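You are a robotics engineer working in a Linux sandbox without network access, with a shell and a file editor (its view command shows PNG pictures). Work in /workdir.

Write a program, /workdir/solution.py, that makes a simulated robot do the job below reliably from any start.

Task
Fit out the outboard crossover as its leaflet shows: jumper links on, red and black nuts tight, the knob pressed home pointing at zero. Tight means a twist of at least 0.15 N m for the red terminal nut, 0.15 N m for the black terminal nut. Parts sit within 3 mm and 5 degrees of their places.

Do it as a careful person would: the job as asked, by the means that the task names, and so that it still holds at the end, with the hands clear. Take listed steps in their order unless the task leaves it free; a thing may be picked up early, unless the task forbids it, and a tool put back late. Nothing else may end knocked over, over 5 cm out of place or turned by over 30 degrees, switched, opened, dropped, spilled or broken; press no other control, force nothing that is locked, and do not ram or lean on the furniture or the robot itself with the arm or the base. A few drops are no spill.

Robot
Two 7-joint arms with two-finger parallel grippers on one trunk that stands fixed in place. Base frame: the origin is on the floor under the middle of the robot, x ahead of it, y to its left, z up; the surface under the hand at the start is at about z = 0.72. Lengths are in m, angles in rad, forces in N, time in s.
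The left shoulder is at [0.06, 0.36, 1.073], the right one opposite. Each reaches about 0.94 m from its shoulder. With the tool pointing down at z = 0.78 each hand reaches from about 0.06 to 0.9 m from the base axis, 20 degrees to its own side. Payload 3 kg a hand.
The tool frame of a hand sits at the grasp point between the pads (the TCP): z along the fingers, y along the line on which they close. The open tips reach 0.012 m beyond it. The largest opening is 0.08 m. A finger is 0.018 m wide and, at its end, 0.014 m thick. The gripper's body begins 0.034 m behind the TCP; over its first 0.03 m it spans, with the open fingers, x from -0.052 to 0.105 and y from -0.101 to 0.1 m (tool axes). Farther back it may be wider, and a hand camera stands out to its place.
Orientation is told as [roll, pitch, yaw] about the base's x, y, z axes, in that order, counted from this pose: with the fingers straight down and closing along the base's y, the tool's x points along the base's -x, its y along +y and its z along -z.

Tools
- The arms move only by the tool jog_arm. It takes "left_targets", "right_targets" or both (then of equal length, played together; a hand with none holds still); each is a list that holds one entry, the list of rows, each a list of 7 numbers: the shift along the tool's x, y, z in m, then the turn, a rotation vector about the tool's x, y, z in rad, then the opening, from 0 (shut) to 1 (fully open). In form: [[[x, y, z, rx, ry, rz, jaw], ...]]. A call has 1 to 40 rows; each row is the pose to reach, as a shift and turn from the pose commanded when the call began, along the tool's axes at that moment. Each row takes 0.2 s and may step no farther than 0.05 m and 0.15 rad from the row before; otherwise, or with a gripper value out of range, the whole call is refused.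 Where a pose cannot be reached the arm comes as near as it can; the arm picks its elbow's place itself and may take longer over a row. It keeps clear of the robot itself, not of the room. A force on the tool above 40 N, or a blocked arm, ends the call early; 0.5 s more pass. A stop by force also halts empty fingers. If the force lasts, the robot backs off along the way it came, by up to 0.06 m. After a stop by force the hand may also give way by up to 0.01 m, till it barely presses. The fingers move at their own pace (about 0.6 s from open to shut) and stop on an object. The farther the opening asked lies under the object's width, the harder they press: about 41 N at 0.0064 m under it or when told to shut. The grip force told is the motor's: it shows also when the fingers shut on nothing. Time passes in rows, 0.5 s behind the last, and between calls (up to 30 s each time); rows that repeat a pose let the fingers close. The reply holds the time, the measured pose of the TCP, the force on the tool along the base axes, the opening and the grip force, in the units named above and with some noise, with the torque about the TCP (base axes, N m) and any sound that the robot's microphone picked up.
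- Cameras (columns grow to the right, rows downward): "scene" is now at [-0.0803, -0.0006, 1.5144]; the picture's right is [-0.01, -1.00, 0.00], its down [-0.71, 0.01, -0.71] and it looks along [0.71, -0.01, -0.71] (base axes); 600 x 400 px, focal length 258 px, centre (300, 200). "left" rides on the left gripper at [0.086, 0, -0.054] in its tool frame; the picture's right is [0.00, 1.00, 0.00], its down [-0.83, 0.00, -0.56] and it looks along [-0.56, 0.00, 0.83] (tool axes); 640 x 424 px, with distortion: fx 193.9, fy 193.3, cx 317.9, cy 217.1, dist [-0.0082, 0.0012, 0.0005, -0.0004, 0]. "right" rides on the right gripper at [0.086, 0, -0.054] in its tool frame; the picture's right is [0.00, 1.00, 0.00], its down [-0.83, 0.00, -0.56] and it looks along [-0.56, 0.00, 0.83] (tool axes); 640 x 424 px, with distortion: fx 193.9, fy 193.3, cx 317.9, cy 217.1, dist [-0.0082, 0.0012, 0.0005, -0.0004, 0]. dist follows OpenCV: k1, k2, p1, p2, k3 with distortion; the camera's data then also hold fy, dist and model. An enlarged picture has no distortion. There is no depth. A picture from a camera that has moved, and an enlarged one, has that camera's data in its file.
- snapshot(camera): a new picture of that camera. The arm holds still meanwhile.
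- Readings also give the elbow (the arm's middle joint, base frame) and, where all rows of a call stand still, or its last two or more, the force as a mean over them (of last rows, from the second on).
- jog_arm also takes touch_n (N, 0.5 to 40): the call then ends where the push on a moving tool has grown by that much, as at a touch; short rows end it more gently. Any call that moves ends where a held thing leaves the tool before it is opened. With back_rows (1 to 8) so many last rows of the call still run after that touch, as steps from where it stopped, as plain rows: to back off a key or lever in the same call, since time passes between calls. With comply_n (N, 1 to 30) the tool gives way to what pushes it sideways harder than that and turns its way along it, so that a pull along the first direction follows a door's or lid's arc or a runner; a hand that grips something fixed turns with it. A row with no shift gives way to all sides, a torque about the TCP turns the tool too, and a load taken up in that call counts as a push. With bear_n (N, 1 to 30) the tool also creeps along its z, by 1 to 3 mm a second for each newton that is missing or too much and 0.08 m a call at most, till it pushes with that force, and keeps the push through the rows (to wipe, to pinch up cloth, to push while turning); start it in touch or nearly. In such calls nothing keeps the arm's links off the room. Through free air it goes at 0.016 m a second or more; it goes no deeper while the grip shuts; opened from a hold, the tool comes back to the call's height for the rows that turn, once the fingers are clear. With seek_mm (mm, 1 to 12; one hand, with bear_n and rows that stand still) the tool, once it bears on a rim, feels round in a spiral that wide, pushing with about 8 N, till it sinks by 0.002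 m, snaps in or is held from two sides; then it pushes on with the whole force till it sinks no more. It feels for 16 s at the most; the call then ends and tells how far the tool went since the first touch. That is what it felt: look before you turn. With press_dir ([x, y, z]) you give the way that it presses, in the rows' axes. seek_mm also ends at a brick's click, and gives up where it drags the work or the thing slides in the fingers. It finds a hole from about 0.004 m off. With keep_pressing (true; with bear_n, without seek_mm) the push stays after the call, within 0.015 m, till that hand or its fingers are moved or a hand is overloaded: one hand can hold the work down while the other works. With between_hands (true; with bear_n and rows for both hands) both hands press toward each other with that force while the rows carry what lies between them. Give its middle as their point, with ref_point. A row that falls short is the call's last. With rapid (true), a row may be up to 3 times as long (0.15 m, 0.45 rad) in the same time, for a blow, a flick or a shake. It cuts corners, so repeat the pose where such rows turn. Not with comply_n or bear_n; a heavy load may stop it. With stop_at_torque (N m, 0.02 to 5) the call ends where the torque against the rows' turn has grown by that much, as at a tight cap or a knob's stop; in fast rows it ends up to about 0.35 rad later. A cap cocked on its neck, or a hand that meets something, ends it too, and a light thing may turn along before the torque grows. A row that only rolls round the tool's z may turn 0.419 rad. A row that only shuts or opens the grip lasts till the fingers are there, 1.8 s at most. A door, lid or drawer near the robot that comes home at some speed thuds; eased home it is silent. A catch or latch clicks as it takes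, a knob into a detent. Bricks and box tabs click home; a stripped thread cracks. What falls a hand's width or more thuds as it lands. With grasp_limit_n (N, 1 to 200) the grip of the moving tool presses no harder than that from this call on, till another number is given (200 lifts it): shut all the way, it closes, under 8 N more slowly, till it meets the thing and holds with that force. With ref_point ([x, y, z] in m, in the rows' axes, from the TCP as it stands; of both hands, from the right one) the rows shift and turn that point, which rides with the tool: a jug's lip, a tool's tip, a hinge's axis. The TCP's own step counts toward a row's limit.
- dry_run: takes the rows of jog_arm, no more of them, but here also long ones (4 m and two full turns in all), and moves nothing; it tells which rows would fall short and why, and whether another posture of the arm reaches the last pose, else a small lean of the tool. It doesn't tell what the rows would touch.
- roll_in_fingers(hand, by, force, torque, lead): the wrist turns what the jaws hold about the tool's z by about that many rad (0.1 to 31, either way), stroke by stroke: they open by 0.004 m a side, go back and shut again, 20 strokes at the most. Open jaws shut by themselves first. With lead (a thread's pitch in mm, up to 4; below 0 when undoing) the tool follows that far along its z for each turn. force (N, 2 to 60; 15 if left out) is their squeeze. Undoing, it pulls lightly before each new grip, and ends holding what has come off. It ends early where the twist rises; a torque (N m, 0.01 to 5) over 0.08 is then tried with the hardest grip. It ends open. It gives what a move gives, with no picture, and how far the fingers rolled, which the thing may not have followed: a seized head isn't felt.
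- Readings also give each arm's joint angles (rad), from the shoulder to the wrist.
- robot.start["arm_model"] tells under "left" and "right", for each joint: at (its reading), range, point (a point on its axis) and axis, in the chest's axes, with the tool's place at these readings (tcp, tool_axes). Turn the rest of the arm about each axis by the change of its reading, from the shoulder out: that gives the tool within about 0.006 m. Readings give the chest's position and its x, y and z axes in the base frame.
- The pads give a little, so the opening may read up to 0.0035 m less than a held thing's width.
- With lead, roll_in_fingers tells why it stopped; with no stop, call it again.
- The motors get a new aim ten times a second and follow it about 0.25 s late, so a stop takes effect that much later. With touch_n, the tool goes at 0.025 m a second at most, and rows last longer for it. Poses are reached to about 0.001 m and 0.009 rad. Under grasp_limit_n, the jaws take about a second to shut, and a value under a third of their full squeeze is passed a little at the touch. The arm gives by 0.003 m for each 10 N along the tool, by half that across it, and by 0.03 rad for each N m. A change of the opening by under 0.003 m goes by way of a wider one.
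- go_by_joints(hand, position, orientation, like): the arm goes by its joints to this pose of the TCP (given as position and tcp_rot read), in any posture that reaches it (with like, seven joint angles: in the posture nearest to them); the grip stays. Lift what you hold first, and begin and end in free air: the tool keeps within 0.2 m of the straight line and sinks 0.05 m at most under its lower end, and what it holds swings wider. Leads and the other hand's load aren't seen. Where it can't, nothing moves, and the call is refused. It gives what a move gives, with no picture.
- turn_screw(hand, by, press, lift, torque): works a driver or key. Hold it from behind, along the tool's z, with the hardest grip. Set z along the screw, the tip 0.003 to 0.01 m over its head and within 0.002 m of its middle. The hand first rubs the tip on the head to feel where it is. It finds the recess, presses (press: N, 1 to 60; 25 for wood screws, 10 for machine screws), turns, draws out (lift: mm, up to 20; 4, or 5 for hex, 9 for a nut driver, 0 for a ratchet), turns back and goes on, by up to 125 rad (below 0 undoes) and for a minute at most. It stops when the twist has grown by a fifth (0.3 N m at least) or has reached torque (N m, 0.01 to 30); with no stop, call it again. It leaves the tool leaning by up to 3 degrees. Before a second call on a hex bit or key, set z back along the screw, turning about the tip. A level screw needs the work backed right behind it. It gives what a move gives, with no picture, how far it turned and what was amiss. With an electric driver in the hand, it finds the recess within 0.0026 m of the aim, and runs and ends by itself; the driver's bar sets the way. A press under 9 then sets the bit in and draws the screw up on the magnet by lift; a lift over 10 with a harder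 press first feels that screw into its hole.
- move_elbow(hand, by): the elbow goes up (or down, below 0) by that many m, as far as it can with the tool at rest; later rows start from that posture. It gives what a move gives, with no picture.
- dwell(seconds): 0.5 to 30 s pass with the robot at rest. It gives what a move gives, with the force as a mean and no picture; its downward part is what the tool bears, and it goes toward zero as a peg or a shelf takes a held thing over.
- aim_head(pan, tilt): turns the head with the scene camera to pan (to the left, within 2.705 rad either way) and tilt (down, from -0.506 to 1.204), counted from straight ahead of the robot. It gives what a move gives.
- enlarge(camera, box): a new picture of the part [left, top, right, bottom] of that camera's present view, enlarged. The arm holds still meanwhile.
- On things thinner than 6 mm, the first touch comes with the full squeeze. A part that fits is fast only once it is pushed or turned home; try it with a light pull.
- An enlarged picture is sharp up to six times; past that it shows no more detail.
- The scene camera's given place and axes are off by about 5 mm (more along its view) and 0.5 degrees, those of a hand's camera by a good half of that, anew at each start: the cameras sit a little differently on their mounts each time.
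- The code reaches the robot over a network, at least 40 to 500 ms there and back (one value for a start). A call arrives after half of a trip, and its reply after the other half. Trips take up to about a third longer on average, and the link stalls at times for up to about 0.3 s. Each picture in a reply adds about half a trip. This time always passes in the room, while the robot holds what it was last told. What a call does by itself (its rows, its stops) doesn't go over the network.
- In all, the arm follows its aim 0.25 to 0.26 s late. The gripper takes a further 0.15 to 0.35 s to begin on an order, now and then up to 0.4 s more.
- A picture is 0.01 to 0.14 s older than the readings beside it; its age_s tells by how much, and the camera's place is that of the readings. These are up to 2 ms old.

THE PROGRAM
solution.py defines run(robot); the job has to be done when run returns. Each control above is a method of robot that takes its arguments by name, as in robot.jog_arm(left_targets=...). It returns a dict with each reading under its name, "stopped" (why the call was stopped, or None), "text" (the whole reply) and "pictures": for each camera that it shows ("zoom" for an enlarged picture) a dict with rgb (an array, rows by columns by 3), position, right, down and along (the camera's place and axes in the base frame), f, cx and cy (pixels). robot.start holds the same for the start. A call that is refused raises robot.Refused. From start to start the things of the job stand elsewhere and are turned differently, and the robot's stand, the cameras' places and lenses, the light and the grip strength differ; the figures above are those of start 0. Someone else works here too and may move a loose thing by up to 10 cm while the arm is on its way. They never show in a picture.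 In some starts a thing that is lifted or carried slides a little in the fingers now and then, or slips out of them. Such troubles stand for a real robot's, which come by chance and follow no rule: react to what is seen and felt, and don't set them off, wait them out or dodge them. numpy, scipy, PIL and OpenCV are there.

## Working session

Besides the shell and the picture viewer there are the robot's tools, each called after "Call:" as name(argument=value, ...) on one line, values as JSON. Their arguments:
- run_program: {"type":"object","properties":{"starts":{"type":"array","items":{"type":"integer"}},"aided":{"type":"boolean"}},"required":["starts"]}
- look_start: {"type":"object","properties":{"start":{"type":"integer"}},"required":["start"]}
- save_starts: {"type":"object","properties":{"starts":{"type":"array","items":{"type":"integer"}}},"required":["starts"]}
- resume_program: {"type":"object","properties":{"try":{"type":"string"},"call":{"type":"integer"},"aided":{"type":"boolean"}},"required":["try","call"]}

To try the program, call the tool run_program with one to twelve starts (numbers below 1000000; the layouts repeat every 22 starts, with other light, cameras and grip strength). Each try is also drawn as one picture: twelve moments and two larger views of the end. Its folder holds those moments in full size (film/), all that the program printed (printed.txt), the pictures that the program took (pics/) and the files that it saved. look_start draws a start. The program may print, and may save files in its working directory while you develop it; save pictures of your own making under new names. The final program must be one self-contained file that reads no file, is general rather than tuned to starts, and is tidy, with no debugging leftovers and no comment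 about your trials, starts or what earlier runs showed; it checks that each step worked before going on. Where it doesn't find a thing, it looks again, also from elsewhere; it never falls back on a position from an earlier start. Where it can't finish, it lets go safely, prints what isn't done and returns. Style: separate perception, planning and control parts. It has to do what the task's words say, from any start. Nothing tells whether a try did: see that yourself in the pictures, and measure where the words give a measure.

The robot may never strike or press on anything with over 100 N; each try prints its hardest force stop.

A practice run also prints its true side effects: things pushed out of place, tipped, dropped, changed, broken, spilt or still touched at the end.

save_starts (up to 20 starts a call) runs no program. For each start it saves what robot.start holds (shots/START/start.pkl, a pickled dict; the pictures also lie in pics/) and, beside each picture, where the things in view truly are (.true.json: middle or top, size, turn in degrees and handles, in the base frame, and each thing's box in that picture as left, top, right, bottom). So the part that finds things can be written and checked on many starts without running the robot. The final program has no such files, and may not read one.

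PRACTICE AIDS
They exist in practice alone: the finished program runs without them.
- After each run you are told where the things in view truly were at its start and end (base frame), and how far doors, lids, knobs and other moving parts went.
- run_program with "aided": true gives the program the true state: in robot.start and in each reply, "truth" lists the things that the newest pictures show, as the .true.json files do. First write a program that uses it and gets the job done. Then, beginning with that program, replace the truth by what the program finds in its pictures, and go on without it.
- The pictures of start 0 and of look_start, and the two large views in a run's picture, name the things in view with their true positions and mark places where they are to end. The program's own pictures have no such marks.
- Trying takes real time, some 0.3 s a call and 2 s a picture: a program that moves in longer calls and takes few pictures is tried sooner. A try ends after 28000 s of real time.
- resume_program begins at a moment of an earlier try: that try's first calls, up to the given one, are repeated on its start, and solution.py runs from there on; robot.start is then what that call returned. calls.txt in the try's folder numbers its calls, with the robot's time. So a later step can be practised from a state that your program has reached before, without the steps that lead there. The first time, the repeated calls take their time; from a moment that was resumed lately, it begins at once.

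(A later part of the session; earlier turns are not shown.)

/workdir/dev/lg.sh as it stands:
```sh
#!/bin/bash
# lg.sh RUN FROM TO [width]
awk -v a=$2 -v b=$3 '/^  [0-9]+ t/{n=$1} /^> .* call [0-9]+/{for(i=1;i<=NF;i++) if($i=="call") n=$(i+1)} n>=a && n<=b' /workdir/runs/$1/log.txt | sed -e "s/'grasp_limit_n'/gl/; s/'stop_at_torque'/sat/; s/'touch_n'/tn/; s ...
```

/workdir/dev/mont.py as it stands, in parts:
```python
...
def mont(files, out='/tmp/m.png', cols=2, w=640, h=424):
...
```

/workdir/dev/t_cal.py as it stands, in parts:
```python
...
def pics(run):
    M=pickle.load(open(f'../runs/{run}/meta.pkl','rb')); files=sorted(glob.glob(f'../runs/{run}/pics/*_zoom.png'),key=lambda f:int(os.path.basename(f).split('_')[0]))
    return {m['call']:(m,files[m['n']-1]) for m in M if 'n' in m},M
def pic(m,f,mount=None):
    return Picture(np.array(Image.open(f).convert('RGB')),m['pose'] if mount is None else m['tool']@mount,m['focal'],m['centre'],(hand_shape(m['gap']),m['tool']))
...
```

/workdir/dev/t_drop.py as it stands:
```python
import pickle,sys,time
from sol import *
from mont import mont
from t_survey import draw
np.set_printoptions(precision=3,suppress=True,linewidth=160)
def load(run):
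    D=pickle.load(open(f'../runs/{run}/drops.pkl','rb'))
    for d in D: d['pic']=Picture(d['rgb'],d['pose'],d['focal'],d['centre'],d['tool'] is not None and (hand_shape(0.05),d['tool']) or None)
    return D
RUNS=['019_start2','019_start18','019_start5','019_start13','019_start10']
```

Call:
run_program(starts=[2,5,8,9,13,17], aided=true)

```text
start 2: the program ran to its end; ended at 2488 s after 1460 calls; force stops 11, the hardest at 56 N; side effects: none; picture: runs/021_start2/film.png
truly, at the start (base frame, m): outboard crossover middle [0.707, 0.041, 0.759], turned 179.0 degrees; jumper link middle [0.622, 0.189, 0.728], turned -120.0 degrees; jumper link middle [0.767, 0.272, 0.728], turned -8.0 degrees; red terminal nut middle [0.699, -0.095, 0.73], turned -14.0 degrees; red terminal nut middle [0.778, -0.216, 0.73], turned -83.0 degrees; black terminal nut middle [0.83, -0.161, 0.73], turned 173.0 degrees; black terminal nut middle [0.63, -0.236, 0.73], turned -67.0 degrees; treble knob middle [0.698, 0.299, 0.729], turned 12.0 degrees; grille peg middle [0.63, -0.407, 0.755], turned -90.0 degrees; grille peg middle [0.63, -0.449, 0.755], turned -90.0 degrees; grille peg middle [0.63, -0.491, 0.755], turned -90.0 degrees; peg block middle [0.63, -0.47, 0.73], turned -90.0 degrees; grille peg middle [0.63, -0.533, 0.755], turned -90.0 degrees
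truly, at the end (base frame, m): outboard crossover middle [0.668, -0.015, 0.759], turned 169.0 degrees; jumper link middle [0.735, -0.028, 0.792], turned 168.0 degrees; jumper link middle [0.673, -0.016, 0.792], turned 169.0 degrees; red terminal nut middle [0.74, 0.0, 0.796], turned 47.0 degrees; red terminal nut middle [0.729, -0.057, 0.796], turned 54.0 degrees; black terminal nut middle [0.537, -0.304, 0.73], turned -75.0 degrees; black terminal nut middle [0.668, -0.044, 0.803], turned 9.0 degrees; treble knob middle [0.698, 0.299, 0.729], turned 12.0 degrees
t where it was seen.
[787] Trying again: the right hand did not arrive: stopped in row 2 (right hand): the force on the tool passed its limit at 40 N (the readings are from after the stop); the commanded pose is now the measured one.
[831] Trying again: the right hand did not arrive: stopped in row 2 (right hand): the force on the tool passed its limit at 56 N (the readings are from after the stop); the commanded pose is now the measured one.
[875] Trying again: the right hand did not arrive: stopped in row 2 (right hand): the force on the tool passed its limit at 52 N (the readings are from after the stop); the commanded pose is now the measured one.
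[958] Trying again: the right hand did not arrive: stopped in row 2 (right hand): the force on the tool passed its limit at 50 N (the readings are from after the stop); the commanded pose is now the measured one.
[1002] Trying again: the right hand did not arrive: stopped in row 2 (right hand): the force on the tool passed its limit at 42 N (the readings are from after the stop); the commanded pose is now the measured one.
[1046] Trying again: the right hand did not arrive: stopped in row 2 (right hand): the force on the tool passed its limit at 43 N (the readings are from after the stop); the commanded pose is now the measured one.
[1130] Trying again: the right hand did not arrive: stopped in row 2 (right hand): the force on the tool passed its limit at 51 N (the readings are from after the stop); the commanded pose is now the measured one.
[1215] Trying again: the right hand did not arrive: stopped in row 2 (right hand): the force on the tool passed its limit at 54 N (the readings are from after the stop); the commanded pose is now the measured one.
[1251] Trying again: the black nut slipped out of the fingers.
[1328] Trying again: the right hand did not arrive: stopped in row 2 (right hand): the force on the tool passed its limit at 40 N (the readings are from after the stop); the commanded pose is now the measured one.
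[1410] Trying again: the right hand did not arrive: stopped in row 2 (right hand): the force on the tool passed its limit at 40 N (the readings are from after the stop); the commanded pose is now the measured one.
[1452] Trying again: the right hand did not arrive: stopped in row 3 (right hand): the force on the tool passed its limit at 40 N (the readings are from after the stop); the commanded pose is now the measured one.
[1460] Not done: the black HIGH nut, the black LOW nut, the knob.

start 5: the program ran to its end; ended at 1654 s after 863 calls; force stops 0; side effects: none; picture: runs/021_start5/film.png
truly, at the start (base frame, m): outboard crossover middle [0.725, 0.035, 0.759], turned -9.0 degrees; jumper link middle [0.706, 0.185, 0.728], turned -84.0 degrees; jumper link middle [0.857, 0.243, 0.728], turned 47.0 degrees; red terminal nut middle [0.698, -0.174, 0.73], turned 111.0 degrees; red terminal nut middle [0.846, -0.266, 0.73], turned 20.0 degrees; black terminal nut middle [0.738, -0.091, 0.73], turned 34.0 degrees; black terminal nut middle [0.632, -0.249, 0.73], turned 126.0 degrees; treble knob middle [0.633, 0.257, 0.729], turned 9.0 degrees; grille peg middle [0.63, -0.457, 0.755], turned -90.0 degrees; grille peg middle [0.63, -0.499, 0.755], turned -90.0 degrees; grille peg middle [0.63, -0.541, 0.755], turned -90.0 degrees; peg block middle [0.63, -0.52, 0.73], turned -90.0 degrees
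truly, at the end (base frame, m): outboard crossover middle [0.657, -0.024, 0.759], turned -7.0 degrees; jumper link middle [0.65, -0.023, 0.792], turned 173.0 degrees; jumper link middle [0.589, -0.015, 0.792], turned -7.0 degrees; red terminal nut middle [0.593, 0.013, 0.796], turned -166.0 degrees; red terminal nut middle [0.586, -0.044, 0.796], turned -150.0 degrees; black terminal nut middle [0.647, -0.052, 0.796], turned 52.0 degrees; black terminal nut middle [0.654, 0.006, 0.796], turned -162.0 degrees; treble knob middle [0.716, -0.035, 0.791], turned -7.0 degrees
[109] Trying again: DEV let go of the jumper link.
[162] Trying again: DEV let go of the jumper link.
[240] Trying again: DEV let go of the red nut.
[353] Trying again: the fingers stopped at 0 mm instead of 23 mm.
[540] Trying again: DEV let go of the black nut.
[570] Trying again: the black nut is not where it was seen.
[602] Trying again: the black nut is not where it was seen.
[703] Trying again: DEV let go of the knob.
[785] Trying again: DEV let go of the knob.
[863] All parts are fitted.

start 8: the program ran to its end; ended at 787 s after 469 calls; force stops 0; side effects: tp red1 on the floor; picture: runs/021_start8/film.png
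truly, at the start (base frame, m): outboard crossover middle [0.779, -0.044, 0.759], turned -7.0 degrees; jumper link middle [0.717, 0.085, 0.728], turned 107.0 degrees; jumper link middle [0.648, 0.2, 0.728], turned -48.0 degrees; red terminal nut middle [0.679, -0.154, 0.73], turned -5.0 degrees; red terminal nut middle [0.627, -0.262, 0.73], turned 124.0 degrees; black terminal nut middle [0.767, -0.245, 0.73], turned -125.0 degrees; black terminal nut middle [0.705, -0.324, 0.73], turned -20.0 degrees; treble knob middle [0.64, 0.135, 0.729], turned -4.0 degrees; grille peg middle [0.63, -0.507, 0.755], turned -90.0 degrees; grille peg middle [0.63, -0.549, 0.755], turned -90.0 degrees
truly, at the end (base frame, m): outboard crossover middle [0.722, -0.045, 0.759], turned -6.0 degrees; jumper link middle [0.717, -0.044, 0.792], turned 174.0 degrees; jumper link middle [0.654, -0.038, 0.792], turned 173.0 degrees; red terminal nut middle [0.658, -0.009, 0.796], turned 33.0 degrees; red terminal nut middle [-0.268, -1.539, 0.012], turned -119.0 degrees; black terminal nut middle [0.767, -0.245, 0.73], turned -125.0 degrees; black terminal nut middle [0.705, -0.324, 0.73], turned -20.0 degrees; treble knob middle [0.64, 0.135, 0.729], turned -4.0 degrees
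[100] Trying again: DEV let go of the jumper link.
[153] Trying again: the left hand did not arrive: out of reach.
[210] Trying again: DEV let go of the red nut.
[346] Trying again: no red nut is to be had.
[408] Trying again: no red nut is to be had.
[468] Trying again: no red nut is to be had.
[469] Not done: the red LOW nut, the black HIGH nut, the black LOW nut, the knob.

start 9: the program ran to its end; ended at 1352 s after 754 calls; force stops 0; side effects: none; picture: runs/021_start9/film.png
truly, at the start (base frame, m): outboard crossover middle [0.77, -0.078, 0.759], turned 164.0 degrees; jumper link middle [0.745, 0.08, 0.728], turned -174.0 degrees; jumper link middle [0.633, 0.175, 0.728], turned -123.0 degrees; red terminal nut middle [0.661, -0.253, 0.73], turned 117.0 degrees; red terminal nut middle [0.839, -0.28, 0.73], turned 113.0 degrees; black terminal nut middle [0.725, -0.249, 0.73], turned -81.0 degrees; black terminal nut middle [0.604, -0.284, 0.73], turned 175.0 degrees; treble knob middle [0.647, 0.066, 0.729], turned -82.0 degrees; grille peg middle [0.63, -0.557, 0.755], turned -90.0 degrees
truly, at the end (base frame, m): 
[37] Trying again: DEV let go of the jumper link.
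[99] Trying again: the jumper link is not where it was seen.
[161] Trying again: the jumper link is not where it was seen.
[231] Trying again: the fingers met something on the way down.
[302] Trying again: the jumper link is not where it was seen.
[363] Trying again: no jumper link is to be had.
[429] Trying again: the jumper link is not where it was seen.
[496] Trying again: the jumper link is not where it was seen.
[564] Trying again: no jumper link is to be had.
[617] Trying again: the jumper link is not where it was seen.
[688] Trying again: the jumper link is not where it was seen.
[753] Trying again: no jumper link is to be had.
[754] Not done: the link on the red posts, the link on the black posts, the red HIGH nut, the red LOW nut, the black HIGH nut, the black LOW nut, the knob.

start 13: the program ran to its end; ended at 349 s after 212 calls; force stops 1, the hardest at 40 N; side effects: none; picture: runs/021_start13/film.png
truly, at the start (base frame, m): outboard crossover middle [0.606, 0.086, 0.759], turned -109.0 degrees; jumper link middle [0.393, 0.156, 0.728], turned 27.0 degrees; jumper link middle [0.401, -0.065, 0.728], turned 95.0 degrees; red terminal nut middle [0.613, -0.093, 0.73], turned -94.0 degrees; red terminal nut middle [0.845, 0.096, 0.73], turned -53.0 degrees; black terminal nut middle [0.738, -0.003, 0.73], turned 128.0 degrees; black terminal nut middle [0.76, 0.116, 0.73], turned -79.0 degrees; treble knob middle [0.457, 0.019, 0.729], turned 36.0 degrees; leaflet middle [0.544, 0.359, 0.853], turned 3.0 degrees
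truly, at the end (base frame, m): outboard crossover middle [0.613, 0.047, 0.759], turned -111.0 degrees; jumper link middle [0.529, 0.204, 0.728], turned -171.0 degrees; jumper link middle [0.638, 0.11, 0.792], turned 69.0 degrees; red terminal nut middle [0.732, -0.078, 0.73], turned -113.0 degrees; red terminal nut middle [0.845, 0.096, 0.73], turned -53.0 degrees; black terminal nut middle [0.738, -0.003, 0.73], turned 128.0 degrees; black terminal nut middle [0.76, 0.116, 0.73], turned -79.0 degrees; treble knob middle [0.457, 0.019, 0.729], turned 36.0 degrees; leaflet middle [0.544, 0.359, 0.853], turned 3.0 degrees
[51] Trying again: DEV let go of the jumper link.
[69] Trying again: DEV let go of the jumper link.
[151] Trying again: the box would not slide: stopped in row 4 (left hand): the force on the tool passed its limit at 40 N (the readings are from after the stop); the commanded pose is now the measured one.
[181] Trying again: no jumper link is to be had.
[195] Trying again: no jumper link is to be had.
[210] Trying again: no jumper link is to be had.
[212] Not done: the link on the black posts, the red HIGH nut, the red LOW nut, the black HIGH nut, the black LOW nut, the knob.

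start 17: the program ran to its end; ended at 986 s after 547 calls; force stops 0; side effects: none; picture: runs/021_start17/film.png
truly, at the start (base frame, m): outboard crossover middle [0.578, 0.047, 0.759], turned -85.0 degrees; jumper link middle [0.388, 0.033, 0.728], turned 24.0 degrees; jumper link middle [0.301, 0.021, 0.728], turned -150.0 degrees; red terminal nut middle [0.771, 0.009, 0.73], turned 139.0 degrees; red terminal nut middle [0.727, -0.047, 0.73], turned -74.0 degrees; black terminal nut middle [0.727, 0.156, 0.73], turned -166.0 degrees; black terminal nut middle [0.841, 0.061, 0.73], turned -122.0 degrees; treble knob middle [0.364, -0.1, 0.729], turned 21.0 degrees; leaflet middle [0.529, 0.346, 0.853], turned -15.0 degrees
truly, at the end (base frame, m): outboard crossover middle [0.577, 0.047, 0.759], turned -84.0 degrees; jumper link middle [0.57, 0.115, 0.792], turned 95.0 degrees; jumper link middle [0.576, 0.054, 0.792], turned 95.0 degrees; red terminal nut middle [0.541, 0.112, 0.796], turned 129.0 degrees; red terminal nut middle [0.599, 0.118, 0.796], turned -71.0 degrees; black terminal nut middle [0.605, 0.056, 0.796], turned -176.0 degrees; black terminal nut middle [0.547, 0.051, 0.796], turned -133.0 degrees; treble knob middle [0.579, -0.013, 0.791], turned -85.0 degrees; leaflet middle [0.529, 0.346, 0.853], turned -15.0 degrees
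[31] Trying again: DEV let go of the jumper link.
[98] Trying again: the fingers met something on the way down.
[119] Trying again: the fingers met something on the way down.
[137] Trying again: the fingers met something on the way down.
[277] Trying again: DEV let go of the red nut.
[547] All parts are fitted.
```

```bash
cd /workdir/dev; cat > ev.sh <<'E'
#!/bin/bash
# ev.sh RUN FROM TO [width]: events only
./lg.sh $1 $2 $3 400 | grep -E "PRINT|TRUTH|= (measure_part|find_on_box|plan_action|measure_on_site|measure_held)|^> (search|resume|slide|press|turn)" | sed 's/np.float64//g; s/array//; s/Trying again: //; s/measure_//' | cut -c1-${4:-190}
E
chmod +x ev.sh; grep PRINT ../runs/021_start2/log.txt | head -20 | cut -c1-120; cat ../runs/021_start2/printed.txt | head -9 | cut -c1-100;  ./ev.sh 021_start2 480 840
```

```text
PRINT Trying again: DEV let go of the jumper link.
PRINT Trying again: DEV let go of the jumper link.
PRINT Trying again: the jumper link slipped out of the fingers.
PRINT Trying again: the fingers met something on the way down.
PRINT Trying again: the jumper link slipped out of the fingers.
PRINT Trying again: the fingers met something on the way down.
PRINT Done: the link on the red posts.
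PRINT Trying again: the fingers stopped at 0 mm instead of 20 mm.
PRINT Done: the link on the black posts.
PRINT Trying again: DEV let go of the red nut.
PRINT Done: the red HIGH nut.
PRINT Trying again: the red nut is not where it was seen.
PRINT Trying again: the red nut is not where it was seen.
PRINT Done: the red LOW nut.
PRINT Trying again: DEV let go of the black nut.
PRINT Trying again: the black nut is not where it was seen.
PRINT Trying again: the black nut slipped out of the fingers.
PRINT Trying again: the black nut is not where it was seen.
PRINT Trying again: the right hand did not arrive: stopped in row 2 (right hand): the force on the tool passed its limit
PRINT Trying again: the right hand did not arrive: stopped in row 2 (right hand): the force on the tool passed its limit
[30] Trying again: DEV let go of the jumper link.
[65] Trying again: DEV let go of the jumper link.
[170] Trying again: the jumper link slipped out of the fingers.
[257] Trying again: the fingers met something on the way down.
[281] Trying again: the jumper link slipped out of the fingers.
[297] Trying again: the fingers met something on the way down.
[354] Trying again: the fingers stopped at 0 mm instead of 20 mm.
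[409] Trying again: DEV let go of the red nut.
[490] Trying again: the red nut is not where it was seen.
 = on_site [-68.1 29.1 7.8] yaw -0.0 tilt 0.2
PRINT Done: the red HIGH nut.
 = plan_action right red nut the red LOW nut goal None at [ 0.7797 -0.1344 0.743 ] y-0.27 l0 w0.0233 play0.016
 = part 1 views red nut s0.00 mid [ 780.7 -137.4 731.7] yaw 75 tilt 90
 = part 2 views red nut s0.00 mid [ 779.7 -137.4 731.7] yaw 75 tilt 90
PRINT the red nut is not where it was seen.
 TRUTH jumper [ 0.742 -0.027 0.792] t0; jumper [ 0.681 -0.015 0.792] t0; red [ 0.725 -0.084 0.788] t0; red [ 0.736 -0.056 0.796] t0; black [ 0.83 -0.161 0.73 ] t0; black [ 0.63 -0.236 0.73 ]
> search_parts [] call 497 real 922
 = plan_action right None None goal (([ 0.6705, -0.016 , 0.801 ]), 1.38, 0) at [ 0.6805 -0.016 0.801 ] y1.38 l0 w0.016 play0.016
> slide_box ['right', ''] call 510 real 937
 = plan_action right red nut None goal (([ 0.7917, -0.1856, 0.7429]), (2.98), 0.15) at [ 0.8217 -0.0956 0.7429] y2.98 l0.15 w0.0233 play0.016
 = part 1 views red nut s0.00 mid [ 825.6 -102.8 732.6] yaw 15 tilt 47
 = part 2 views red nut s0.00 mid [819.6 -96.8 731.7] yaw 15 tilt 90
PRINT the red nut is not where it was seen.
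 TRUTH jumper [ 0.735 -0.028 0.792] t0; jumper [ 0.673 -0.016 0.792] t0; red [ 0.718 -0.084 0.788] t0; red [ 0.728 -0.057 0.796] t0; black [ 0.83 -0.161 0.73 ] t0; black [ 0.63 -0.236 0.73 ]
> search_parts [] call 537 real 965
 = find_on_box red nut [ 0.72 -0.081 0.788] [ 0.721 -0.08 0.788]
 = plan_action right red nut the red LOW nut goal None at [ 0.7202 -0.0805 0.801 ] y1.05 l0 w0.0233 play0.016
 = part 1 views red nut s0.92 mid [717.5 -84.7 788. ] yaw -0 tilt 0
 = plan_action right red nut the red LOW nut goal None at [ 0.7175 -0.0847 0.801 ] y0.79 l0 w0.0233 play0.016
 = held [-0. -0.1 23.2] yaw 45.0 tilt 0.0 from [ 0. 0. 23.] yaw 45.0 tilt 0.0
 = on_site [-68.1 -29. 7.8] yaw 0.0 tilt 0.1
PRINT Done: the red LOW nut.
 = plan_action right black nut the black HIGH nut goal None at [ 0.6339 -0.2437 0.743 ] y0.18 l0 w0.0233 play0.016
 = part 1 views black nut s0.86 mid [ 629.6 -236.1 730. ] yaw -0 tilt 0
 = plan_action right black nut the black HIGH nut goal None at [ 0.6296 -0.2361 0.743 ] y0.26 l0 w0.0233 play0.016
PRINT DEV let go of the black nut.
 TRUTH jumper [ 0.735 -0.028 0.792] t0; jumper [ 0.673 -0.016 0.792] t0; red [0.74 0. 0.796] t0; red [ 0.728 -0.057 0.796] t0; black [ 0.83 -0.161 0.73 ] t0; black [ 0.668 -0.044 0.803] t0; 
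> search_parts [] call 625 real 1086
 = find_on_box black nut [ 0.685 -0.056 0.788] [ 0.684 -0.045 0.788]
 = plan_action left black nut the black HIGH nut goal None at [ 0.6848 -0.0558 0.801 ] y-0.53 l0 w0.0233 play0.016
 = part 1 views knob s0.63 mid [677.7 -49.9 787.6] yaw -0 tilt 180
 = part 2 views knob s0.42 mid [678.5 -50.3 787.6] yaw -0 tilt 180
PRINT the black nut is not where it was seen.
 TRUTH jumper [ 0.735 -0.028 0.792] t0; jumper [ 0.673 -0.016 0.792] t0; red [0.74 0. 0.796] t0; red [ 0.728 -0.057 0.796] t0; black [ 0.83 -0.161 0.73 ] t0; black [ 0.668 -0.044 0.803] t0; 
> search_parts [] call 654 real 1120
 = find_on_box black nut [ 0.684 -0.055 0.788] [ 0.683 -0.046 0.788] [ 0.664 -0.014 0.788]
 = plan_action right black nut None goal (([ 0.8243, -0.1966, 0.7429]), (0.14), -0.15) at [ 0.8393 -0.1666 0.7429] y0.14 l-0.15 w0.0233 play0.016
 = part 1 views black nut s0.99 mid [ 830.5 -160.5 730. ] yaw -0 tilt 0
 = plan_action right black nut None goal (([ 0.8296, -0.2058, 0.7429]), (0.26), -0.15) at [ 0.8296 -0.1608 0.7429] y0.26 l-0.15 w0.0233 play0.016
 = plan_action right black nut the black HIGH nut goal None at [ 0.8305 -0.2055 0.743 ] y0.52 l0 w0.0233 play0.016
 = part 1 views black nut s0.95 mid [ 830.3 -205.5 730. ] yaw -0 tilt 0
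 = plan_action right black nut the black HIGH nut goal None at [ 0.8303 -0.2055 0.743 ] y0.52 l0 w0.0233 play0.016
PRINT the black nut slipped out of the fingers.
 TRUTH jumper [ 0.735 -0.028 0.792] t0; jumper [ 0.673 -0.016 0.792] t0; red [0.74 0. 0.796] t0; red [ 0.728 -0.057 0.796] t0; black [ 0.785 -0.161 0.73 ] t0; black [ 0.668 -0.044 0.803] t0;
> search_parts [] call 695 real 1182
 = find_on_box black nut [ 0.685 -0.056 0.788] [ 0.683 -0.046 0.788]
 = plan_action right black nut the black HIGH nut goal None at [ 0.7129 -0.1619 0.743 ] y1.22 l0 w0.0233 play0.016
 = part 1 views black nut s0.00 mid [ 712.9 -156.9 731.7] yaw 165 tilt 90
 = part 2 views black nut s0.00 mid [ 716.9 -154.9 731.7] yaw 75 tilt 90
PRINT the black nut is not where it was seen.
 TRUTH jumper [ 0.735 -0.028 0.792] t0; jumper [ 0.673 -0.016 0.792] t0; red [0.74 0. 0.796] t0; red [ 0.728 -0.057 0.796] t0; black [ 0.785 -0.161 0.73 ] t0; black [ 0.668 -0.044 0.803] t0;
> search_parts [] call 759 real 1277
 = find_on_box black nut [ 0.685 -0.056 0.788] [ 0.683 -0.046 0.788] [ 0.663 -0.014 0.788]
 = plan_action right black nut the black HIGH nut goal None at [ 0.7942 -0.1663 0.743 ] y-0.14 l0 w0.0233 play0.016
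 = part 1 views black nut s0.94 mid [ 784.4 -161.1 730. ] yaw -0 tilt 0
 = plan_action right black nut the black HIGH nut goal None at [ 0.7844 -0.1611 0.743 ] y-0.26 l0 w0.0233 play0.016
 = held [ 0.2 -0.1 22.4] yaw -15.0 tilt 0.0 from [ 0. 0. 23.] yaw -15.0 tilt 0.0
PRINT the right hand did not arrive: STOP 2 the force on the tool passed its limit at 40 N (the readings are from after the stop)
 TRUTH jumper [ 0.735 -0.028 0.792] t0; jumper [ 0.673 -0.016 0.792] t0; red [0.74 0. 0.796] t0; red [ 0.728 -0.057 0.796] t0; black [ 0.785 -0.161 0.73 ] t0; black [ 0.668 -0.044 0.803] t0;
> search_parts [] call 800 real 1354
 = find_on_box black nut [ 0.685 -0.056 0.788] [ 0.683 -0.045 0.788] [ 0.663 -0.013 0.788]
 = plan_action right black nut the black HIGH nut goal None at [ 0.7944 -0.167 0.743 ] y-0.10 l0 w0.0233 play0.016
 = part 1 views black nut s1.00 mid [ 784.8 -160.5 730. ] yaw -0 tilt 0
 = plan_action right black nut the black HIGH nut goal None at [ 0.7848 -0.1605 0.743 ] y-0.26 l0 w0.0233 play0.016
 = held [ 0.7 -0.1 20.8] yaw -15.0 tilt 0.2 from [ 0. 0. 23.] yaw -15.0 tilt 0.0
PRINT the right hand did not arrive: STOP 2 the force on the tool passed its limit at 56 N (the readings are from after the stop)
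 TRUTH jumper [ 0.735 -0.028 0.792] t0; jumper [ 0.673 -0.016 0.792] t0; red [0.74 0. 0.796] t0; red [ 0.729 -0.057 0.796] t0; black [ 0.783 -0.16 0.73 ] t0; black [ 0.668 -0.044 0.803] t0; 
```

```bash
cd /workdir/dev; sed -i 's/| sed .s.np.float64/| sed -E "\/TRUTH\/ s\/(; )?[a-z]+ \\[[^]]*0.(73|728|729|792|796) *\\] t0\/\/g" | sed '"'"'s\/np.float64/' ev.sh; cat ev.sh; ./ev.sh 021_start2 25 356 170
```

```text
#!/bin/bash
# ev.sh RUN FROM TO [width]: events only
./lg.sh $1 $2 $3 400 | grep -E "PRINT|TRUTH|= (measure_part|find_on_box|plan_action|measure_on_site|measure_held)|^> (search|resume|slide|press|turn)" | sed -E "/TRUTH/ s/(; )?[a-z]+ \[[^]]*0.(73|728|729|792|796) *\] t0//g" | sed 's/np.float64//g; s/array//; s/Trying again: //; s/measure_//' | cut -c1-${4:-190}
PRINT DEV let go of the jumper link.
 TRUTH ; jumper [0.804 0.158 0.728] t90
 = plan_action left jumper link None goal (([0.7941, 0.175 , 0.7364]), (-1.93), -0.15) at [0.8091 0.16 0.7364] y-1.93 l-0.15 w0.016 play0.016
 = part 1 views jumper link s0.94 mid [803.3 158.5 728. ] yaw 162 tilt 89
 = part 2 views jumper link s0.81 mid [803.4 158.4 727.6] yaw 162 tilt 90
 = plan_action left jumper link None goal (([0.6198, 0.2227, 0.7365]), (1.09), 0.0) at [0.6198 0.1927 0.7365] y1.09 l0 w0.02 play0.016
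 = part 1 views jumper link s0.94 mid [622.9 189.3 727.8] yaw -120 tilt 0
 = plan_action left jumper link None goal (([0.6233, 0.2201, 0.7367]), (1.05), 0.15) at [0.6233 0.1901 0.7367] y1.05 l0.15 w0.02 play0.016
 = plan_action left jumper link the link on the red posts goal None at [0.6229 0.2193 0.7365] y-0.52 l0 w0.016 play0.016
 = part 1 views jumper link s0.95 mid [623.2 219.3 727.8] yaw -120 tilt 0
 = plan_action left jumper link the link on the red posts goal None at [0.6232 0.2193 0.7365] y-0.52 l0 w0.016 play0.016
PRINT DEV let go of the jumper link.
 TRUTH jumper [0.746 0.128 0.728] t90; jumper [0.804 0.158 0.728] t90
> search_parts [] call 72 real 223
 = plan_action left jumper link the link on the red posts goal None at [0.8113 0.1744 0.7365] y-1.78 l0 w0.016 play0.016
 = part 1 views jumper link s0.60 mid [806.7 168. 727.8] yaw 162 tilt 180
 = part 2 views jumper link s0.51 mid [806.1 166.1 727.1] yaw 162 tilt 89
 = plan_action right red nut None goal (([ 0.7018, -0.1585, 0.743 ]), (1.19), 0.0) at [ 0.7018 -0.0985 0.743 ] y1.19 l0 w0.0233 play0.016
 = plan_action right red nut None goal (([ 0.7018, -0.1585, 0.743 ]), (1.19), 0.0) at [ 0.7018 -0.0985 0.743 ] y1.19 l0 w0.0233 play0.016
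 = part 1 views red nut s0.85 mid [698.8 -94.5 730. ] yaw -0 tilt 0
 = plan_action right red nut None goal (([ 0.6988, -0.1545, 0.743 ]), (1.31), 0.0) at [ 0.6988 -0.0945 0.743 ] y1.31 l0 w0.0233 play0.016
 = plan_action left None None goal (([ 0.6724, -0.0477, 0.7985]), (-0.59), 0) at [0.7124 0.0123 0.7985] y-0.59 l0 w0.0078 play0.016
> slide_box ['left', ''] call 117 real 327
 = plan_action left jumper link None goal (([0.7357, 0.2096, 0.7362]), (-0.31), 0.0) at [0.8107 0.1646 0.735 ] y-0.31 l0 w0.02 play0.016
 = part 1 views jumper link s0.97 mid [803.5 158.3 728.1] yaw 162 tilt 89
 = part 2 views jumper link s0.82 mid [803.6 158.3 727.6] yaw 162 tilt 89
 = plan_action left jumper link None goal (([0.7332, 0.2169, 0.7356]), (-0.31), 0.0) at [0.8082 0.1569 0.735 ] y-0.31 l0 w0.02 play0.016
 = plan_action left jumper link None goal (([0.7247, 0.2196, 0.7369]), (-3.45), (0.75)) at [0.7247 0.2196 0.7377] y-3.45 l-0.45 w0.0764 play0.016
 = part 1 views jumper link s0.92 mid [727.9 217.9 727.9] yaw 162 tilt 89
 = part 2 views jumper link s0.88 mid [728.1 217.8 727.5] yaw 162 tilt 89
 = plan_action left jumper link None goal (([0.7242, 0.2191, 0.7369]), (-3.45), (0.75)) at [0.7242 0.2191 0.7377] y-3.45 l-0.45 w0.0764 play0.016
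 = plan_action left jumper link the link on the red posts goal None at [0.7347 0.2157 0.7365] y-1.88 l0 w0.016 play0.016
 = part 1 views jumper link s0.93 mid [725.3 218.5 727.8] yaw 163 tilt 0
 = plan_action left jumper link the link on the red posts goal None at [0.7253 0.2185 0.7365] y1.27 l0 w0.016 play0.016
PRINT the jumper link slipped out of the fingers.
 TRUTH jumper [0.746 0.128 0.728] t90
> search_parts [] call 179 real 432
 = find_on_box jumper link 
 = plan_action left jumper link None goal (([0.6545, 0.1896, 0.7365]), (-1.45), 0.0) at [0.7595 0.1296 0.7365] y-1.45 l0 w0.02 play0.016
 = part 1 views jumper link s0.93 mid [746.6 127.8 727.7] yaw -94 tilt 89
 = part 2 views jumper link s0.78 mid [746.5 128.1 728. ] yaw -93 tilt 90
 = plan_action left jumper link None goal (([0.6569, 0.1948, 0.7353]), (-1.63), 0.0) at [0.7469 0.1348 0.735 ] y-1.63 l0 w0.0764 play0.016
 = plan_action left jumper link None goal (([0.6417, 0.1922, 0.7369]), (1.51), (0.75)) at [0.6567 0.1922 0.7377] y1.51 l-0.45 w0.0764 play0.016
 = part 1 views jumper link s0.78 mid [656.7 187.8 728. ] yaw -93 tilt 88
 = part 2 views jumper link s0.86 mid [656.9 187.9 727.7] yaw -93 tilt 89
 = plan_action left jumper link None goal (([0.6421, 0.192 , 0.7369]), (1.51), (0.75)) at [0.6571 0.192 0.7377] y1.51 l-0.45 w0.0764 play0.016
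PRINT the fingers met something on the way down.
 TRUTH jumper [0.657 0.188 0.728] t90
 = plan_action left jumper link the link on the red posts goal None at [0.6595 0.1899 0.7365] y-0.03 l0 w0.016 play0.016
 = part 1 views jumper link s0.80 mid [656.4 187.8 728.3] yaw -93 tilt 91
 = part 2 views jumper link s0.86 mid [656.7 187.8 727.7] yaw -93 tilt 89
 = plan_action left jumper link the link on the red posts goal None at [0.7376 0.1716 0.7365] y0.84 l0 w0.016 play0.016
 = part 1 views jumper link s0.97 mid [737.8 175.5 727.8] yaw 141 tilt 0
 = plan_action left jumper link the link on the red posts goal None at [0.7378 0.1755 0.7365] y0.89 l0 w0.016 play0.016
PRINT the jumper link slipped out of the fingers.
 TRUTH jumper [0.657 0.188 0.728] t90
 = plan_action left jumper link the link on the red posts goal None at [0.6596 0.1899 0.7365] y-0.03 l0 w0.016 play0.016
 = part 1 views jumper link s0.82 mid [656.7 187.9 728.3] yaw -93 tilt 90
 = part 2 views jumper link s0.84 mid [656.8 187.9 727.9] yaw -93 tilt 89
 = plan_action left jumper link None goal (([0.6571, 0.192 , 0.7369]), (1.51), (0.75)) at [0.6571 0.192 0.7377] y1.51 l-0.45 w0.0764 play0.016
PRINT the fingers met something on the way down.
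 TRUTH jumper [0.657 0.188 0.728] t90
 = plan_action left jumper link the link on the red posts goal None at [0.6595 0.1898 0.7365] y-0.03 l0 w0.016 play0.016
 = part 1 views jumper link s0.82 mid [656.2 187.9 728.3] yaw -93 tilt 90
 = part 2 views jumper link s0.81 mid [656.6 187.8 728. ] yaw -93 tilt 89
 = plan_action left jumper link None goal (([0.6418, 0.1905, 0.7367]), (-1.63), (-0.44999999999999996)) at [0.6568 0.1905 0.7379] y-1.63 l0.75 w0.0764 play0.016
 = plan_action left jumper link the link on the red posts goal None at [0.6412 0.1803 0.7365] y-0.06 l0 w0.016 play0.016
 = part 1 views jumper link s0.94 mid [641.1 186. 727.8] yaw -93 tilt 0
 = plan_action left jumper link the link on the red posts goal None at [0.6411 0.186 0.7365] y-0.06 l0 w0.016 play0.016
 = held [-0.4 -0.1 17.8] yaw 90.0 tilt 0.1 from [ 0. 0. 16.5] yaw 90.0 tilt 0.0
 = on_site [-68.5 -0.1 5.2] yaw -0.1 tilt 0.4
PRINT Done: the link on the red posts.
 = plan_action left jumper link None goal (([0.7524, 0.158 , 0.7376]), (-1.81), -0.3) at [0.7374 0.068 0.7376] y-1.81 l-0.3 w0.02 play0.016
 = part 1 views jumper link s1.00 mid [739. 62.5 727.8] yaw -113 tilt 0
 = plan_action left jumper link None goal (([0.785 , 0.1549, 0.7382]), (-1.96), -0.45) at [0.74 0.0649 0.7382] y-1.96 l-0.45 w0.02 play0.005
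PRINT the fingers stopped at 0 mm instead of 20 mm.
```

```bash
cd /workdir/dev; ./ev.sh 021_start9 30 365 170; echo; ./ev.sh 021_start13 45 182 170
```

```text
PRINT DEV let go of the jumper link.
 TRUTH ; jumper [0.73 0.065 0.728] t180
> search_parts [] call 48 real 166
 = find_on_box jumper link 
 = plan_action left jumper link None goal (([0.6491, 0.1494, 0.7365]), (-1.42), 0.0) at [0.7391 0.0744 0.7365] y-1.42 l0 w0.016 play0.016
 = part 1 views jumper link s0.95 mid [745.8 82. 727.8] yaw -172 tilt 0
 = plan_action right jumper link None goal (([ 0.8442, -0.3797, 0.7364]), (-0.08), -0.15) at [ 0.8592 -0.4397 0.7364] y-0.08 l-0.15 w0.016 play0.016
 = part 1 views jumper link s0.17 mid [ 863.7 -438.3 727.8] yaw -99 tilt 180
 = part 2 views jumper link s0.17 mid [ 859. -448. 727.9] yaw -106 tilt 93
PRINT the jumper link is not where it was seen.
 TRUTH ; jumper [0.73 0.065 0.728] t180
> search_parts [] call 108 real 267
 = find_on_box jumper link 
 = plan_action right jumper link the link on the black posts goal None at [ 0.6526 -0.5489 0.7365] y-1.18 l0 w0.016 play0.016
 = part 1 views jumper link s0.23 mid [ 643.9 -557. 727.8] yaw -166 tilt 180
 = part 2 views jumper link s0.25 mid [ 645.2 -550.3 727.8] yaw -158 tilt 180
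PRINT the jumper link is not where it was seen.
 TRUTH ; jumper [0.73 0.065 0.728] t180
> search_parts [] call 170 real 366
 = find_on_box jumper link 
 = plan_action left jumper link None goal (([0.6492, 0.1501, 0.7365]), (-1.42), 0.0) at [0.7392 0.0751 0.7365] y-1.42 l0 w0.016 play0.016
 = part 1 views jumper link s0.97 mid [745.6 81.7 727.8] yaw -172 tilt 0
 = plan_action left jumper link None goal (([0.6256, 0.1417, 0.7365]), (-1.43), 0.0) at [0.7456 0.0817 0.7365] y-1.43 l0 w0.016 play0.016
PRINT the fingers met something on the way down.
> search_parts [] call 242 real 481
 = find_on_box jumper link 
 = plan_action right jumper link the link on the black posts goal None at [ 0.7711 -0.4425 0.7365] y0.01 l0 w0.016 play0.016
 = part 1 views jumper link s0.53 mid [ 776.7 -437.1 727.8] yaw -90 tilt 180
 = part 2 views jumper link s0.34 mid [ 765.1 -449.7 727.8] yaw -90 tilt 0
PRINT the jumper link is not where it was seen.
> search_parts [] call 309 real 578
 = find_on_box jumper link 
 = plan_action None
PRINT no jumper link is to be had.

PRINT DEV let go of the jumper link.
 TRUTH jumper [0.529 0.204 0.728] t90
 = plan_action right jumper link the link on the red posts goal None at [ 0.3955 -0.0653 0.7365] y0.08 l0 w0.016 play0.016
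 = part 1 views jumper link s0.91 mid [401.5 -64.5 727.8] yaw -85 tilt 0
 = plan_action right jumper link the link on the red posts goal None at [ 0.4015 -0.0645 0.7365] y0.09 l0 w0.016 play0.016
PRINT DEV let go of the jumper link.
 TRUTH jumper [0.529 0.204 0.728] t90; jumper [0.551 0.075 0.786] t0
> search_parts [] call 76 real 206
 = find_on_box jumper link [0.562 0.073 0.786] [0.56 0.072 0.786] [0.564 0.074 0.786]
 = plan_action right jumper link None goal (([ 0.5318, -0.0644, 0.7382]), (1.48), (-0.45)) at [0.5618 0.0706 0.7962] y1.48 l-0.45 w0.02 play0.016
 = part 1 views jumper link s0.72 mid [550.8 75. 785.8] yaw -101 tilt 0
 = part 2 views jumper link s0.68 mid [550.7 74.7 785.8] yaw -101 tilt 0
 = plan_action left jumper link the link on the red posts goal None at [0.5507 0.0747 0.7945] y-0.20 l0 w0.016 play0.016
 = held [-1. -0. 17.] yaw 90.0 tilt 0.1 from [-0. 0. 16.5] yaw 90.0 tilt 0.0
 = on_site [-68.5 0.1 6.4] yaw -0.1 tilt 0.9
PRINT Done: the link on the red posts.
 = plan_action right red nut None goal (([ 0.7173, -0.0956, 0.743 ]), (0.96), 0.0) at [ 0.6123 -0.0956 0.743 ] y0.96 l0 w0.0233 play0.016
 = part 1 views red nut s0.92 mid [612.6 -93.2 730. ] yaw -0 tilt 0
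 = plan_action right red nut None goal (([ 0.7326, -0.0782, 0.743 ]), (1.05), 0.0) at [ 0.6126 -0.0932 0.743 ] y1.05 l0 w0.0233 play0.016
 = plan_action left None None goal (([0.629 , 0.1009, 0.801 ]), -0.33, 0) at [0.629 0.1509 0.801 ] y-0.33 l0 w0.016 play0.016
> slide_box ['left', ''] call 137 real 337
PRINT the box would not slide: STOP 4 the force on the tool passed its limit at 40 N (the readings are from after the stop)
 TRUTH jumper [0.529 0.204 0.728] t90
 = plan_action right None None goal (([0.6408, 0.1067, 0.801 ]), 2.79, 0) at [0.6308 0.1467 0.801 ] y2.79 l0 w0.016 play0.016
> slide_box ['right', ''] call 158 real 363
 = plan_action left jumper link None goal (([0.4569, 0.1611, 0.7371]), (-1.43), 0.3) at [0.5319 0.2061 0.7371] y-1.43 l0.3 w0.016 play0.016
 = part 1 views jumper link s0.97 mid [529.5 204.4 727.6] yaw -171 tilt 89
 = part 2 views jumper link s0.82 mid [529.4 204.3 727.7] yaw -171 tilt 90
 = plan_action None
PRINT no jumper link is to be had.
```

```bash
cd /workdir/dev; ./lg.sh 021_start13 137 172 170 | grep -v "^>" | cut -c1-150; grep -h -B6 -A1 "passed its limit" ../runs/018*/log.txt | cut -c1-150 | grep -v "fit "
```

```text
 137 t234 r n0 GO p[ 380.1 -330.2 1130. ] y-0.00 l-0.00 q0.0 gap33.0 g0 F[-1.0, -0.7, -0.3] T0.01 
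 138 t237 l n0 GO p[ 606.9 86.1 1065.3] y-0.46 l-0.00 q0.1 gap25.7 g0 F[-0.5, 0.5, 0.1] T0.01 
 139 t239 l n7 p[606. 87.9 878.4] y-0.46 l0.00 q0.0 gap25.7 g0 F[-0.6, 1.4, 0.1] T-0.03 
 fit box pic141 s0.94 n463 [606.2 86.6 778. ] yaw -109.2 tilt 0.0
 142 t242 l n5 p[628.4 152.3 831.8] y-0.34 l0.00 q-0.0 gap32.3 g0 F[-0.2, 0.1, 0.0] T0.0 
 143 t244 l n9 {tn: 5.0} p[628.8 150.9 800.8] y-0.34 l0.00 q-0.0 gap32.3 g0 F[0.6, 0.1, -0.2] T-0.05 
 144 t245 l n2 p[628.9 150.9 801. ] y-0.34 l0.00 q-0.0 gap32.3 g0 F[0.3, -0.3, -0.1] T-0.03 
 145 t246 l n1 {gl: 200} p[628.8 150.9 800.9] y-0.34 l0.00 q-0.0 gap15.5 g32 F[-0.1, 0.3, -0.6] T0.03 
 146 t248 l n8 p[629.2 145.9 800.7] y-0.34 l0.01 q-0.0 gap15.4 g32 F[0.2, 1.5, -0.8] T-0.06 STOP 4 the force on the tool passed its limit at 40 N (the
 147 t249 l n1 p[629.2 145.9 800.7] y-0.34 l0.01 q-0.0 gap25.2 g0 F[0.0, -0.1, 0.3] T0.01 
 148 t250 l n3 p[629.8 145.9 830.8] y-0.34 l0.01 q-0.0 gap25.2 g0 F[-0.3, 0.2, -0.5] T0.0 
 149 t252 l n4 p[607.9 85. 878.3] y-0.46 l-0.00 q0.0 gap25.2 g0 F[0.3, -1.1, 0.3] T0.03 
 fit box pic151 s0.95 n467 [607.1 82.6 778. ] yaw -109.4 tilt 0.0
PRINT Trying again: the box would not slide: STOP 4 the force on the tool passed its limit at 40 N (the readings are from after the stop)
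 152 t255 l n7 p[ 606.5 86.8 1064.7] y-0.46 l-0.00 q0.0 gap25.2 g0 F[0.4, -0.7, 0.3] T0.0 
 153 t257 l n0 GO p[ 379.4 330.3 1130.7] y-0.00 l0.00 q-0.0 gap25.2 g0 F[-0.1, 0.6, -0.3] T0.02 
 TRUTH jumper [0.529 0.204 0.728] t90; jumper [0.63 0.146 0.792] t0; red [ 0.732 -0.078 0.73 ] t0; red [0.845 0.096 0.73 ] t0; black [ 0.738 -0.003 0.
 fit box picS s0.36 n189 [606.7 83.8 778. ] yaw 70.2 tilt 0.0
 fit box picS s0.56 n299 [607.5 82.6 778. ] yaw -110.0 tilt 0.0
 = read_scene box [607.5 82.6 778. ] yaw -110.0 tilt 0.0 leaflet [552.6 264.4 720. ] yaw 92.0 tilt 0.0 brass[0.532 0.208] red[0.849 0.095] red[ 0.734 
 = plan_action right None None goal (array([0.6408, 0.1067, 0.801 ]), 2.79, 0) at [0.6308 0.1467 0.801 ] y2.79 l0 w0.016 play0.016
 159 t263 r n0 GO p[ 607.3 82.9 1064.9] y0.68 l0.00 q0.0 gap33.0 g0 F[0.0, 0.0, 0.0] T0.03 
 160 t265 r n7 p[608.9 83. 876.8] y0.68 l0.00 q0.0 gap33.0 g0 F[-0.6, -0.4, -0.3] T0.03 
 fit box pic162 s0.81 n419 [606.6 82.8 778. ] yaw -109.5 tilt 0.0
 163 t271 r n20 p[629.6 146.8 830.9] y2.80 l-0.01 q0.4 gap33.0 g0 F[0.3, -0.8, 0.0] T-0.02 
 164 t273 r n9 {tn: 5.0} p[629.4 146.5 801.7] y2.80 l-0.01 q0.4 gap33.0 g0 F[0.1, -0.7, -0.1] T0.02 
 165 t274 r n2 p[629.4 146.6 801.8] y2.80 l-0.01 q0.4 gap33.0 g0 F[-0.4, 0.5, -1.0] T-0.03 
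 166 t276 r n1 {gl: 200} p[629.5 146.6 800.6] y2.80 l-0.01 q0.4 gap15.1 g32 F[0.1, -0.9, 0.3] T0.0 
 167 t278 r n7 p[637.3 109.8 802.2] y2.80 l-0.01 q0.4 gap15.2 g32 F[-2.5, 13.1, -0.5] T-0.34 
 168 t280 r n1 p[637.3 109.9 802. ] y2.80 l-0.01 q0.4 gap25.5 g0 F[-0.4, 0.6, 0.4] T0.0 
 169 t281 r n4 p[641. 104.1 831.4] y2.80 l-0.00 q0.4 gap25.5 g0 F[-0.2, 0.3, -1.2] T-0.01 
 170 t285 r n19 p[616.5 42.8 878.3] y0.63 l-0.00 q0.0 gap25.5 g0 F[-0.8, -0.1, 0.8] T-0.02 
 fit box pic172 s0.78 n397 [612.8 47.1 778. ] yaw -111.2 tilt 0.0
 = plan_action left jumper link None goal (array([0.4569, 0.1611, 0.7371]), np.float64(-1.43), 0.3) at [0.5319 0.2061 0.7371] y-1.43 l0.3 w0.016 play0
PRINT along 3.141592653589793 0.0 None ([10.7, -3.2, 0.7], 0.0074) ([11.3, -2.8, 0.1], 0.0074) lag [3.3 0.2 0.6] post moved [-46.5  -0.8   0. ] turn -
  41 t61 l n12  p[681.2  67.2 828.5] y-1.57 l0.00 q0.4 gap23.3 g0 F[0.3, -0.2, -1.3] T-0.01  
  42 t63 l n9 {'touch_n': 5.0} p[680.8  67.4 799.1] y-1.57 l0.00 q0.4 gap23.3 g0 F[-0.3, 0.0, 0.4] T-0.01  
  43 t64 l n2  p[680.8  67.4 798.9] y-1.57 l0.00 q0.4 gap23.3 g0 F[0.0, -0.3, -0.3] T-0.03  
  44 t65 l n1 {'grasp_limit_n': 200} p[680.5  67.4 799. ] y-1.57 l0.00 q0.4 gap7.4 g29 F[-1.4, -0.1, 0.5] T0.04  
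  45 t67 l n7  p[689.   66.5 798.5] y-1.58 l0.00 q0.4 gap7.4 g29 F[-1.1, 0.8, 0.5] T-0.01 stopped in row 6 (left hand): the force on the tool passed i
  46 t68 l n9  p[689.6  66.6 798.7] y-1.58 l0.01 q0.4 gap7.4 g30 F[0.6, 0.1, -0.1] T-0.03 stopped in row 3 (left hand): the force on the tool passed i
  47 t70 l n11  p[700.9  65.9 798.2] y-1.58 l0.00 q0.4 gap7.2 g29 F[-1.0, -0.6, 0.5] T-0.07 stopped in row 6 (left hand): the force on the tool passed
  48 t71 l n1  p[701.   65.9 798.2] y-1.58 l0.00 q0.4 gap23.4 g0 F[0.4, -0.4, -0.6] T-0.02  
--
  50 t76 l n11  p[718.   40.5 877.8] y-0.45 l0.00 q0.2 gap23.4 g0 F[0.7, 0.5, 0.9] T0.01  
  53 t79 l n6  p[769.   41.6 997.2] y-0.42 l0.00 q0.2 gap23.4 g0 F[-1.0, 0.2, 0.2] T-0.02  
PRINT along 0.0 0.0 stopped in row 3 (left hand): the force on the tool passed its limit at 40 N (the readings are from after the stop); the commanded
  58 t88 l n27  p[728.3  67.6 829.7] y-3.14 l0.30 q0.4 gap0.0 g20 F[-0.4, -0.3, 0.2] T-0.02  
--
PRINT hook 3.141592653589793 0.55 None ([16.6, 0.0, 7.8], 0.0) ([21.1, -0.3, 11.9], 0.0) lag [9.6 1.3 9.8] post moved [-31.4  -3.1   0. ] turn -6.8 r 
  103 t166 l n8  p[655.2  -6.5 827.2] y0.00 l0.00 q-0.0 gap0.0 g20 F[-0.6, 1.0, 0.0] T0.02  
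  104 t168 l n9 {'touch_n': 5} p[655.   -6.2 797.8] y0.00 l0.01 q-0.0 gap0.0 g20 F[0.0, -0.6, -0.1] T0.01  
  105 t170 l n7  p[670.1  -8.8 796.5] y-0.00 l0.01 q-0.0 gap0.0 g20 F[-12.9, -1.8, 1.0] T-0.04  
  106 t171 l n7  p[678.4  -9.7 796.5] y-0.00 l0.01 q-0.0 gap10.0 g2 F[0.9, 1.0, -0.6] T-0.03 stopped in row 4 (left hand): the force on the tool passe
  107 t174 l n8  p[698.4  -8.6 798. ] y-0.00 l0.01 q-0.0 gap0.4 g1 F[-14.6, -2.5, 3.3] T-0.05  
--
  109 t177 l n6  p[718.7  24.  877.5] y-0.47 l-0.00 q0.1 gap0.2 g0 F[0.6, -0.3, -0.5] T0.04  
  112 t180 l n6  p[759.6  27.4 998.4] y-0.45 l0.00 q0.1 gap0.2 g0 F[-0.2, 0.7, 0.2] T0.04  
PRINT hook 0.0 0.0 stopped in row 4 (left hand): the force on the tool passed its limit at 40 N (the readings are from after the stop); the commanded 
  117 t186 l n8  p[711.4 -10.3 822.1] y-0.00 l0.00 q0.0 gap36.1 g0 F[-0.6, -0.2, -0.3] T-0.01  
```

```bash
cd /workdir/dev; cat > /tmp/k.py <<'E'
import sys; sys.path.insert(0,'/workdir/dev')
from t_cal import *
ims=[]
for run,cs in (('021_start9',(54,57,60,72,320)),('021_start13',(141,153,178)),('021_start2',(631,634,637,644))):
    P,M=pics(run); calls=np.array(sorted(P))
    for c in cs:
        k=calls[np.argmin(abs(calls-c))]; im=pic(*P[k]).rgb.copy(); cv2.putText(im,f'{run} {k}',(5,20),0,0.7,(255,255,0),2); ims.append(im)
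mont(ims,cols=3,w=480,h=318)
E
python3 /tmp/k.py
```

```text
(no output)
```

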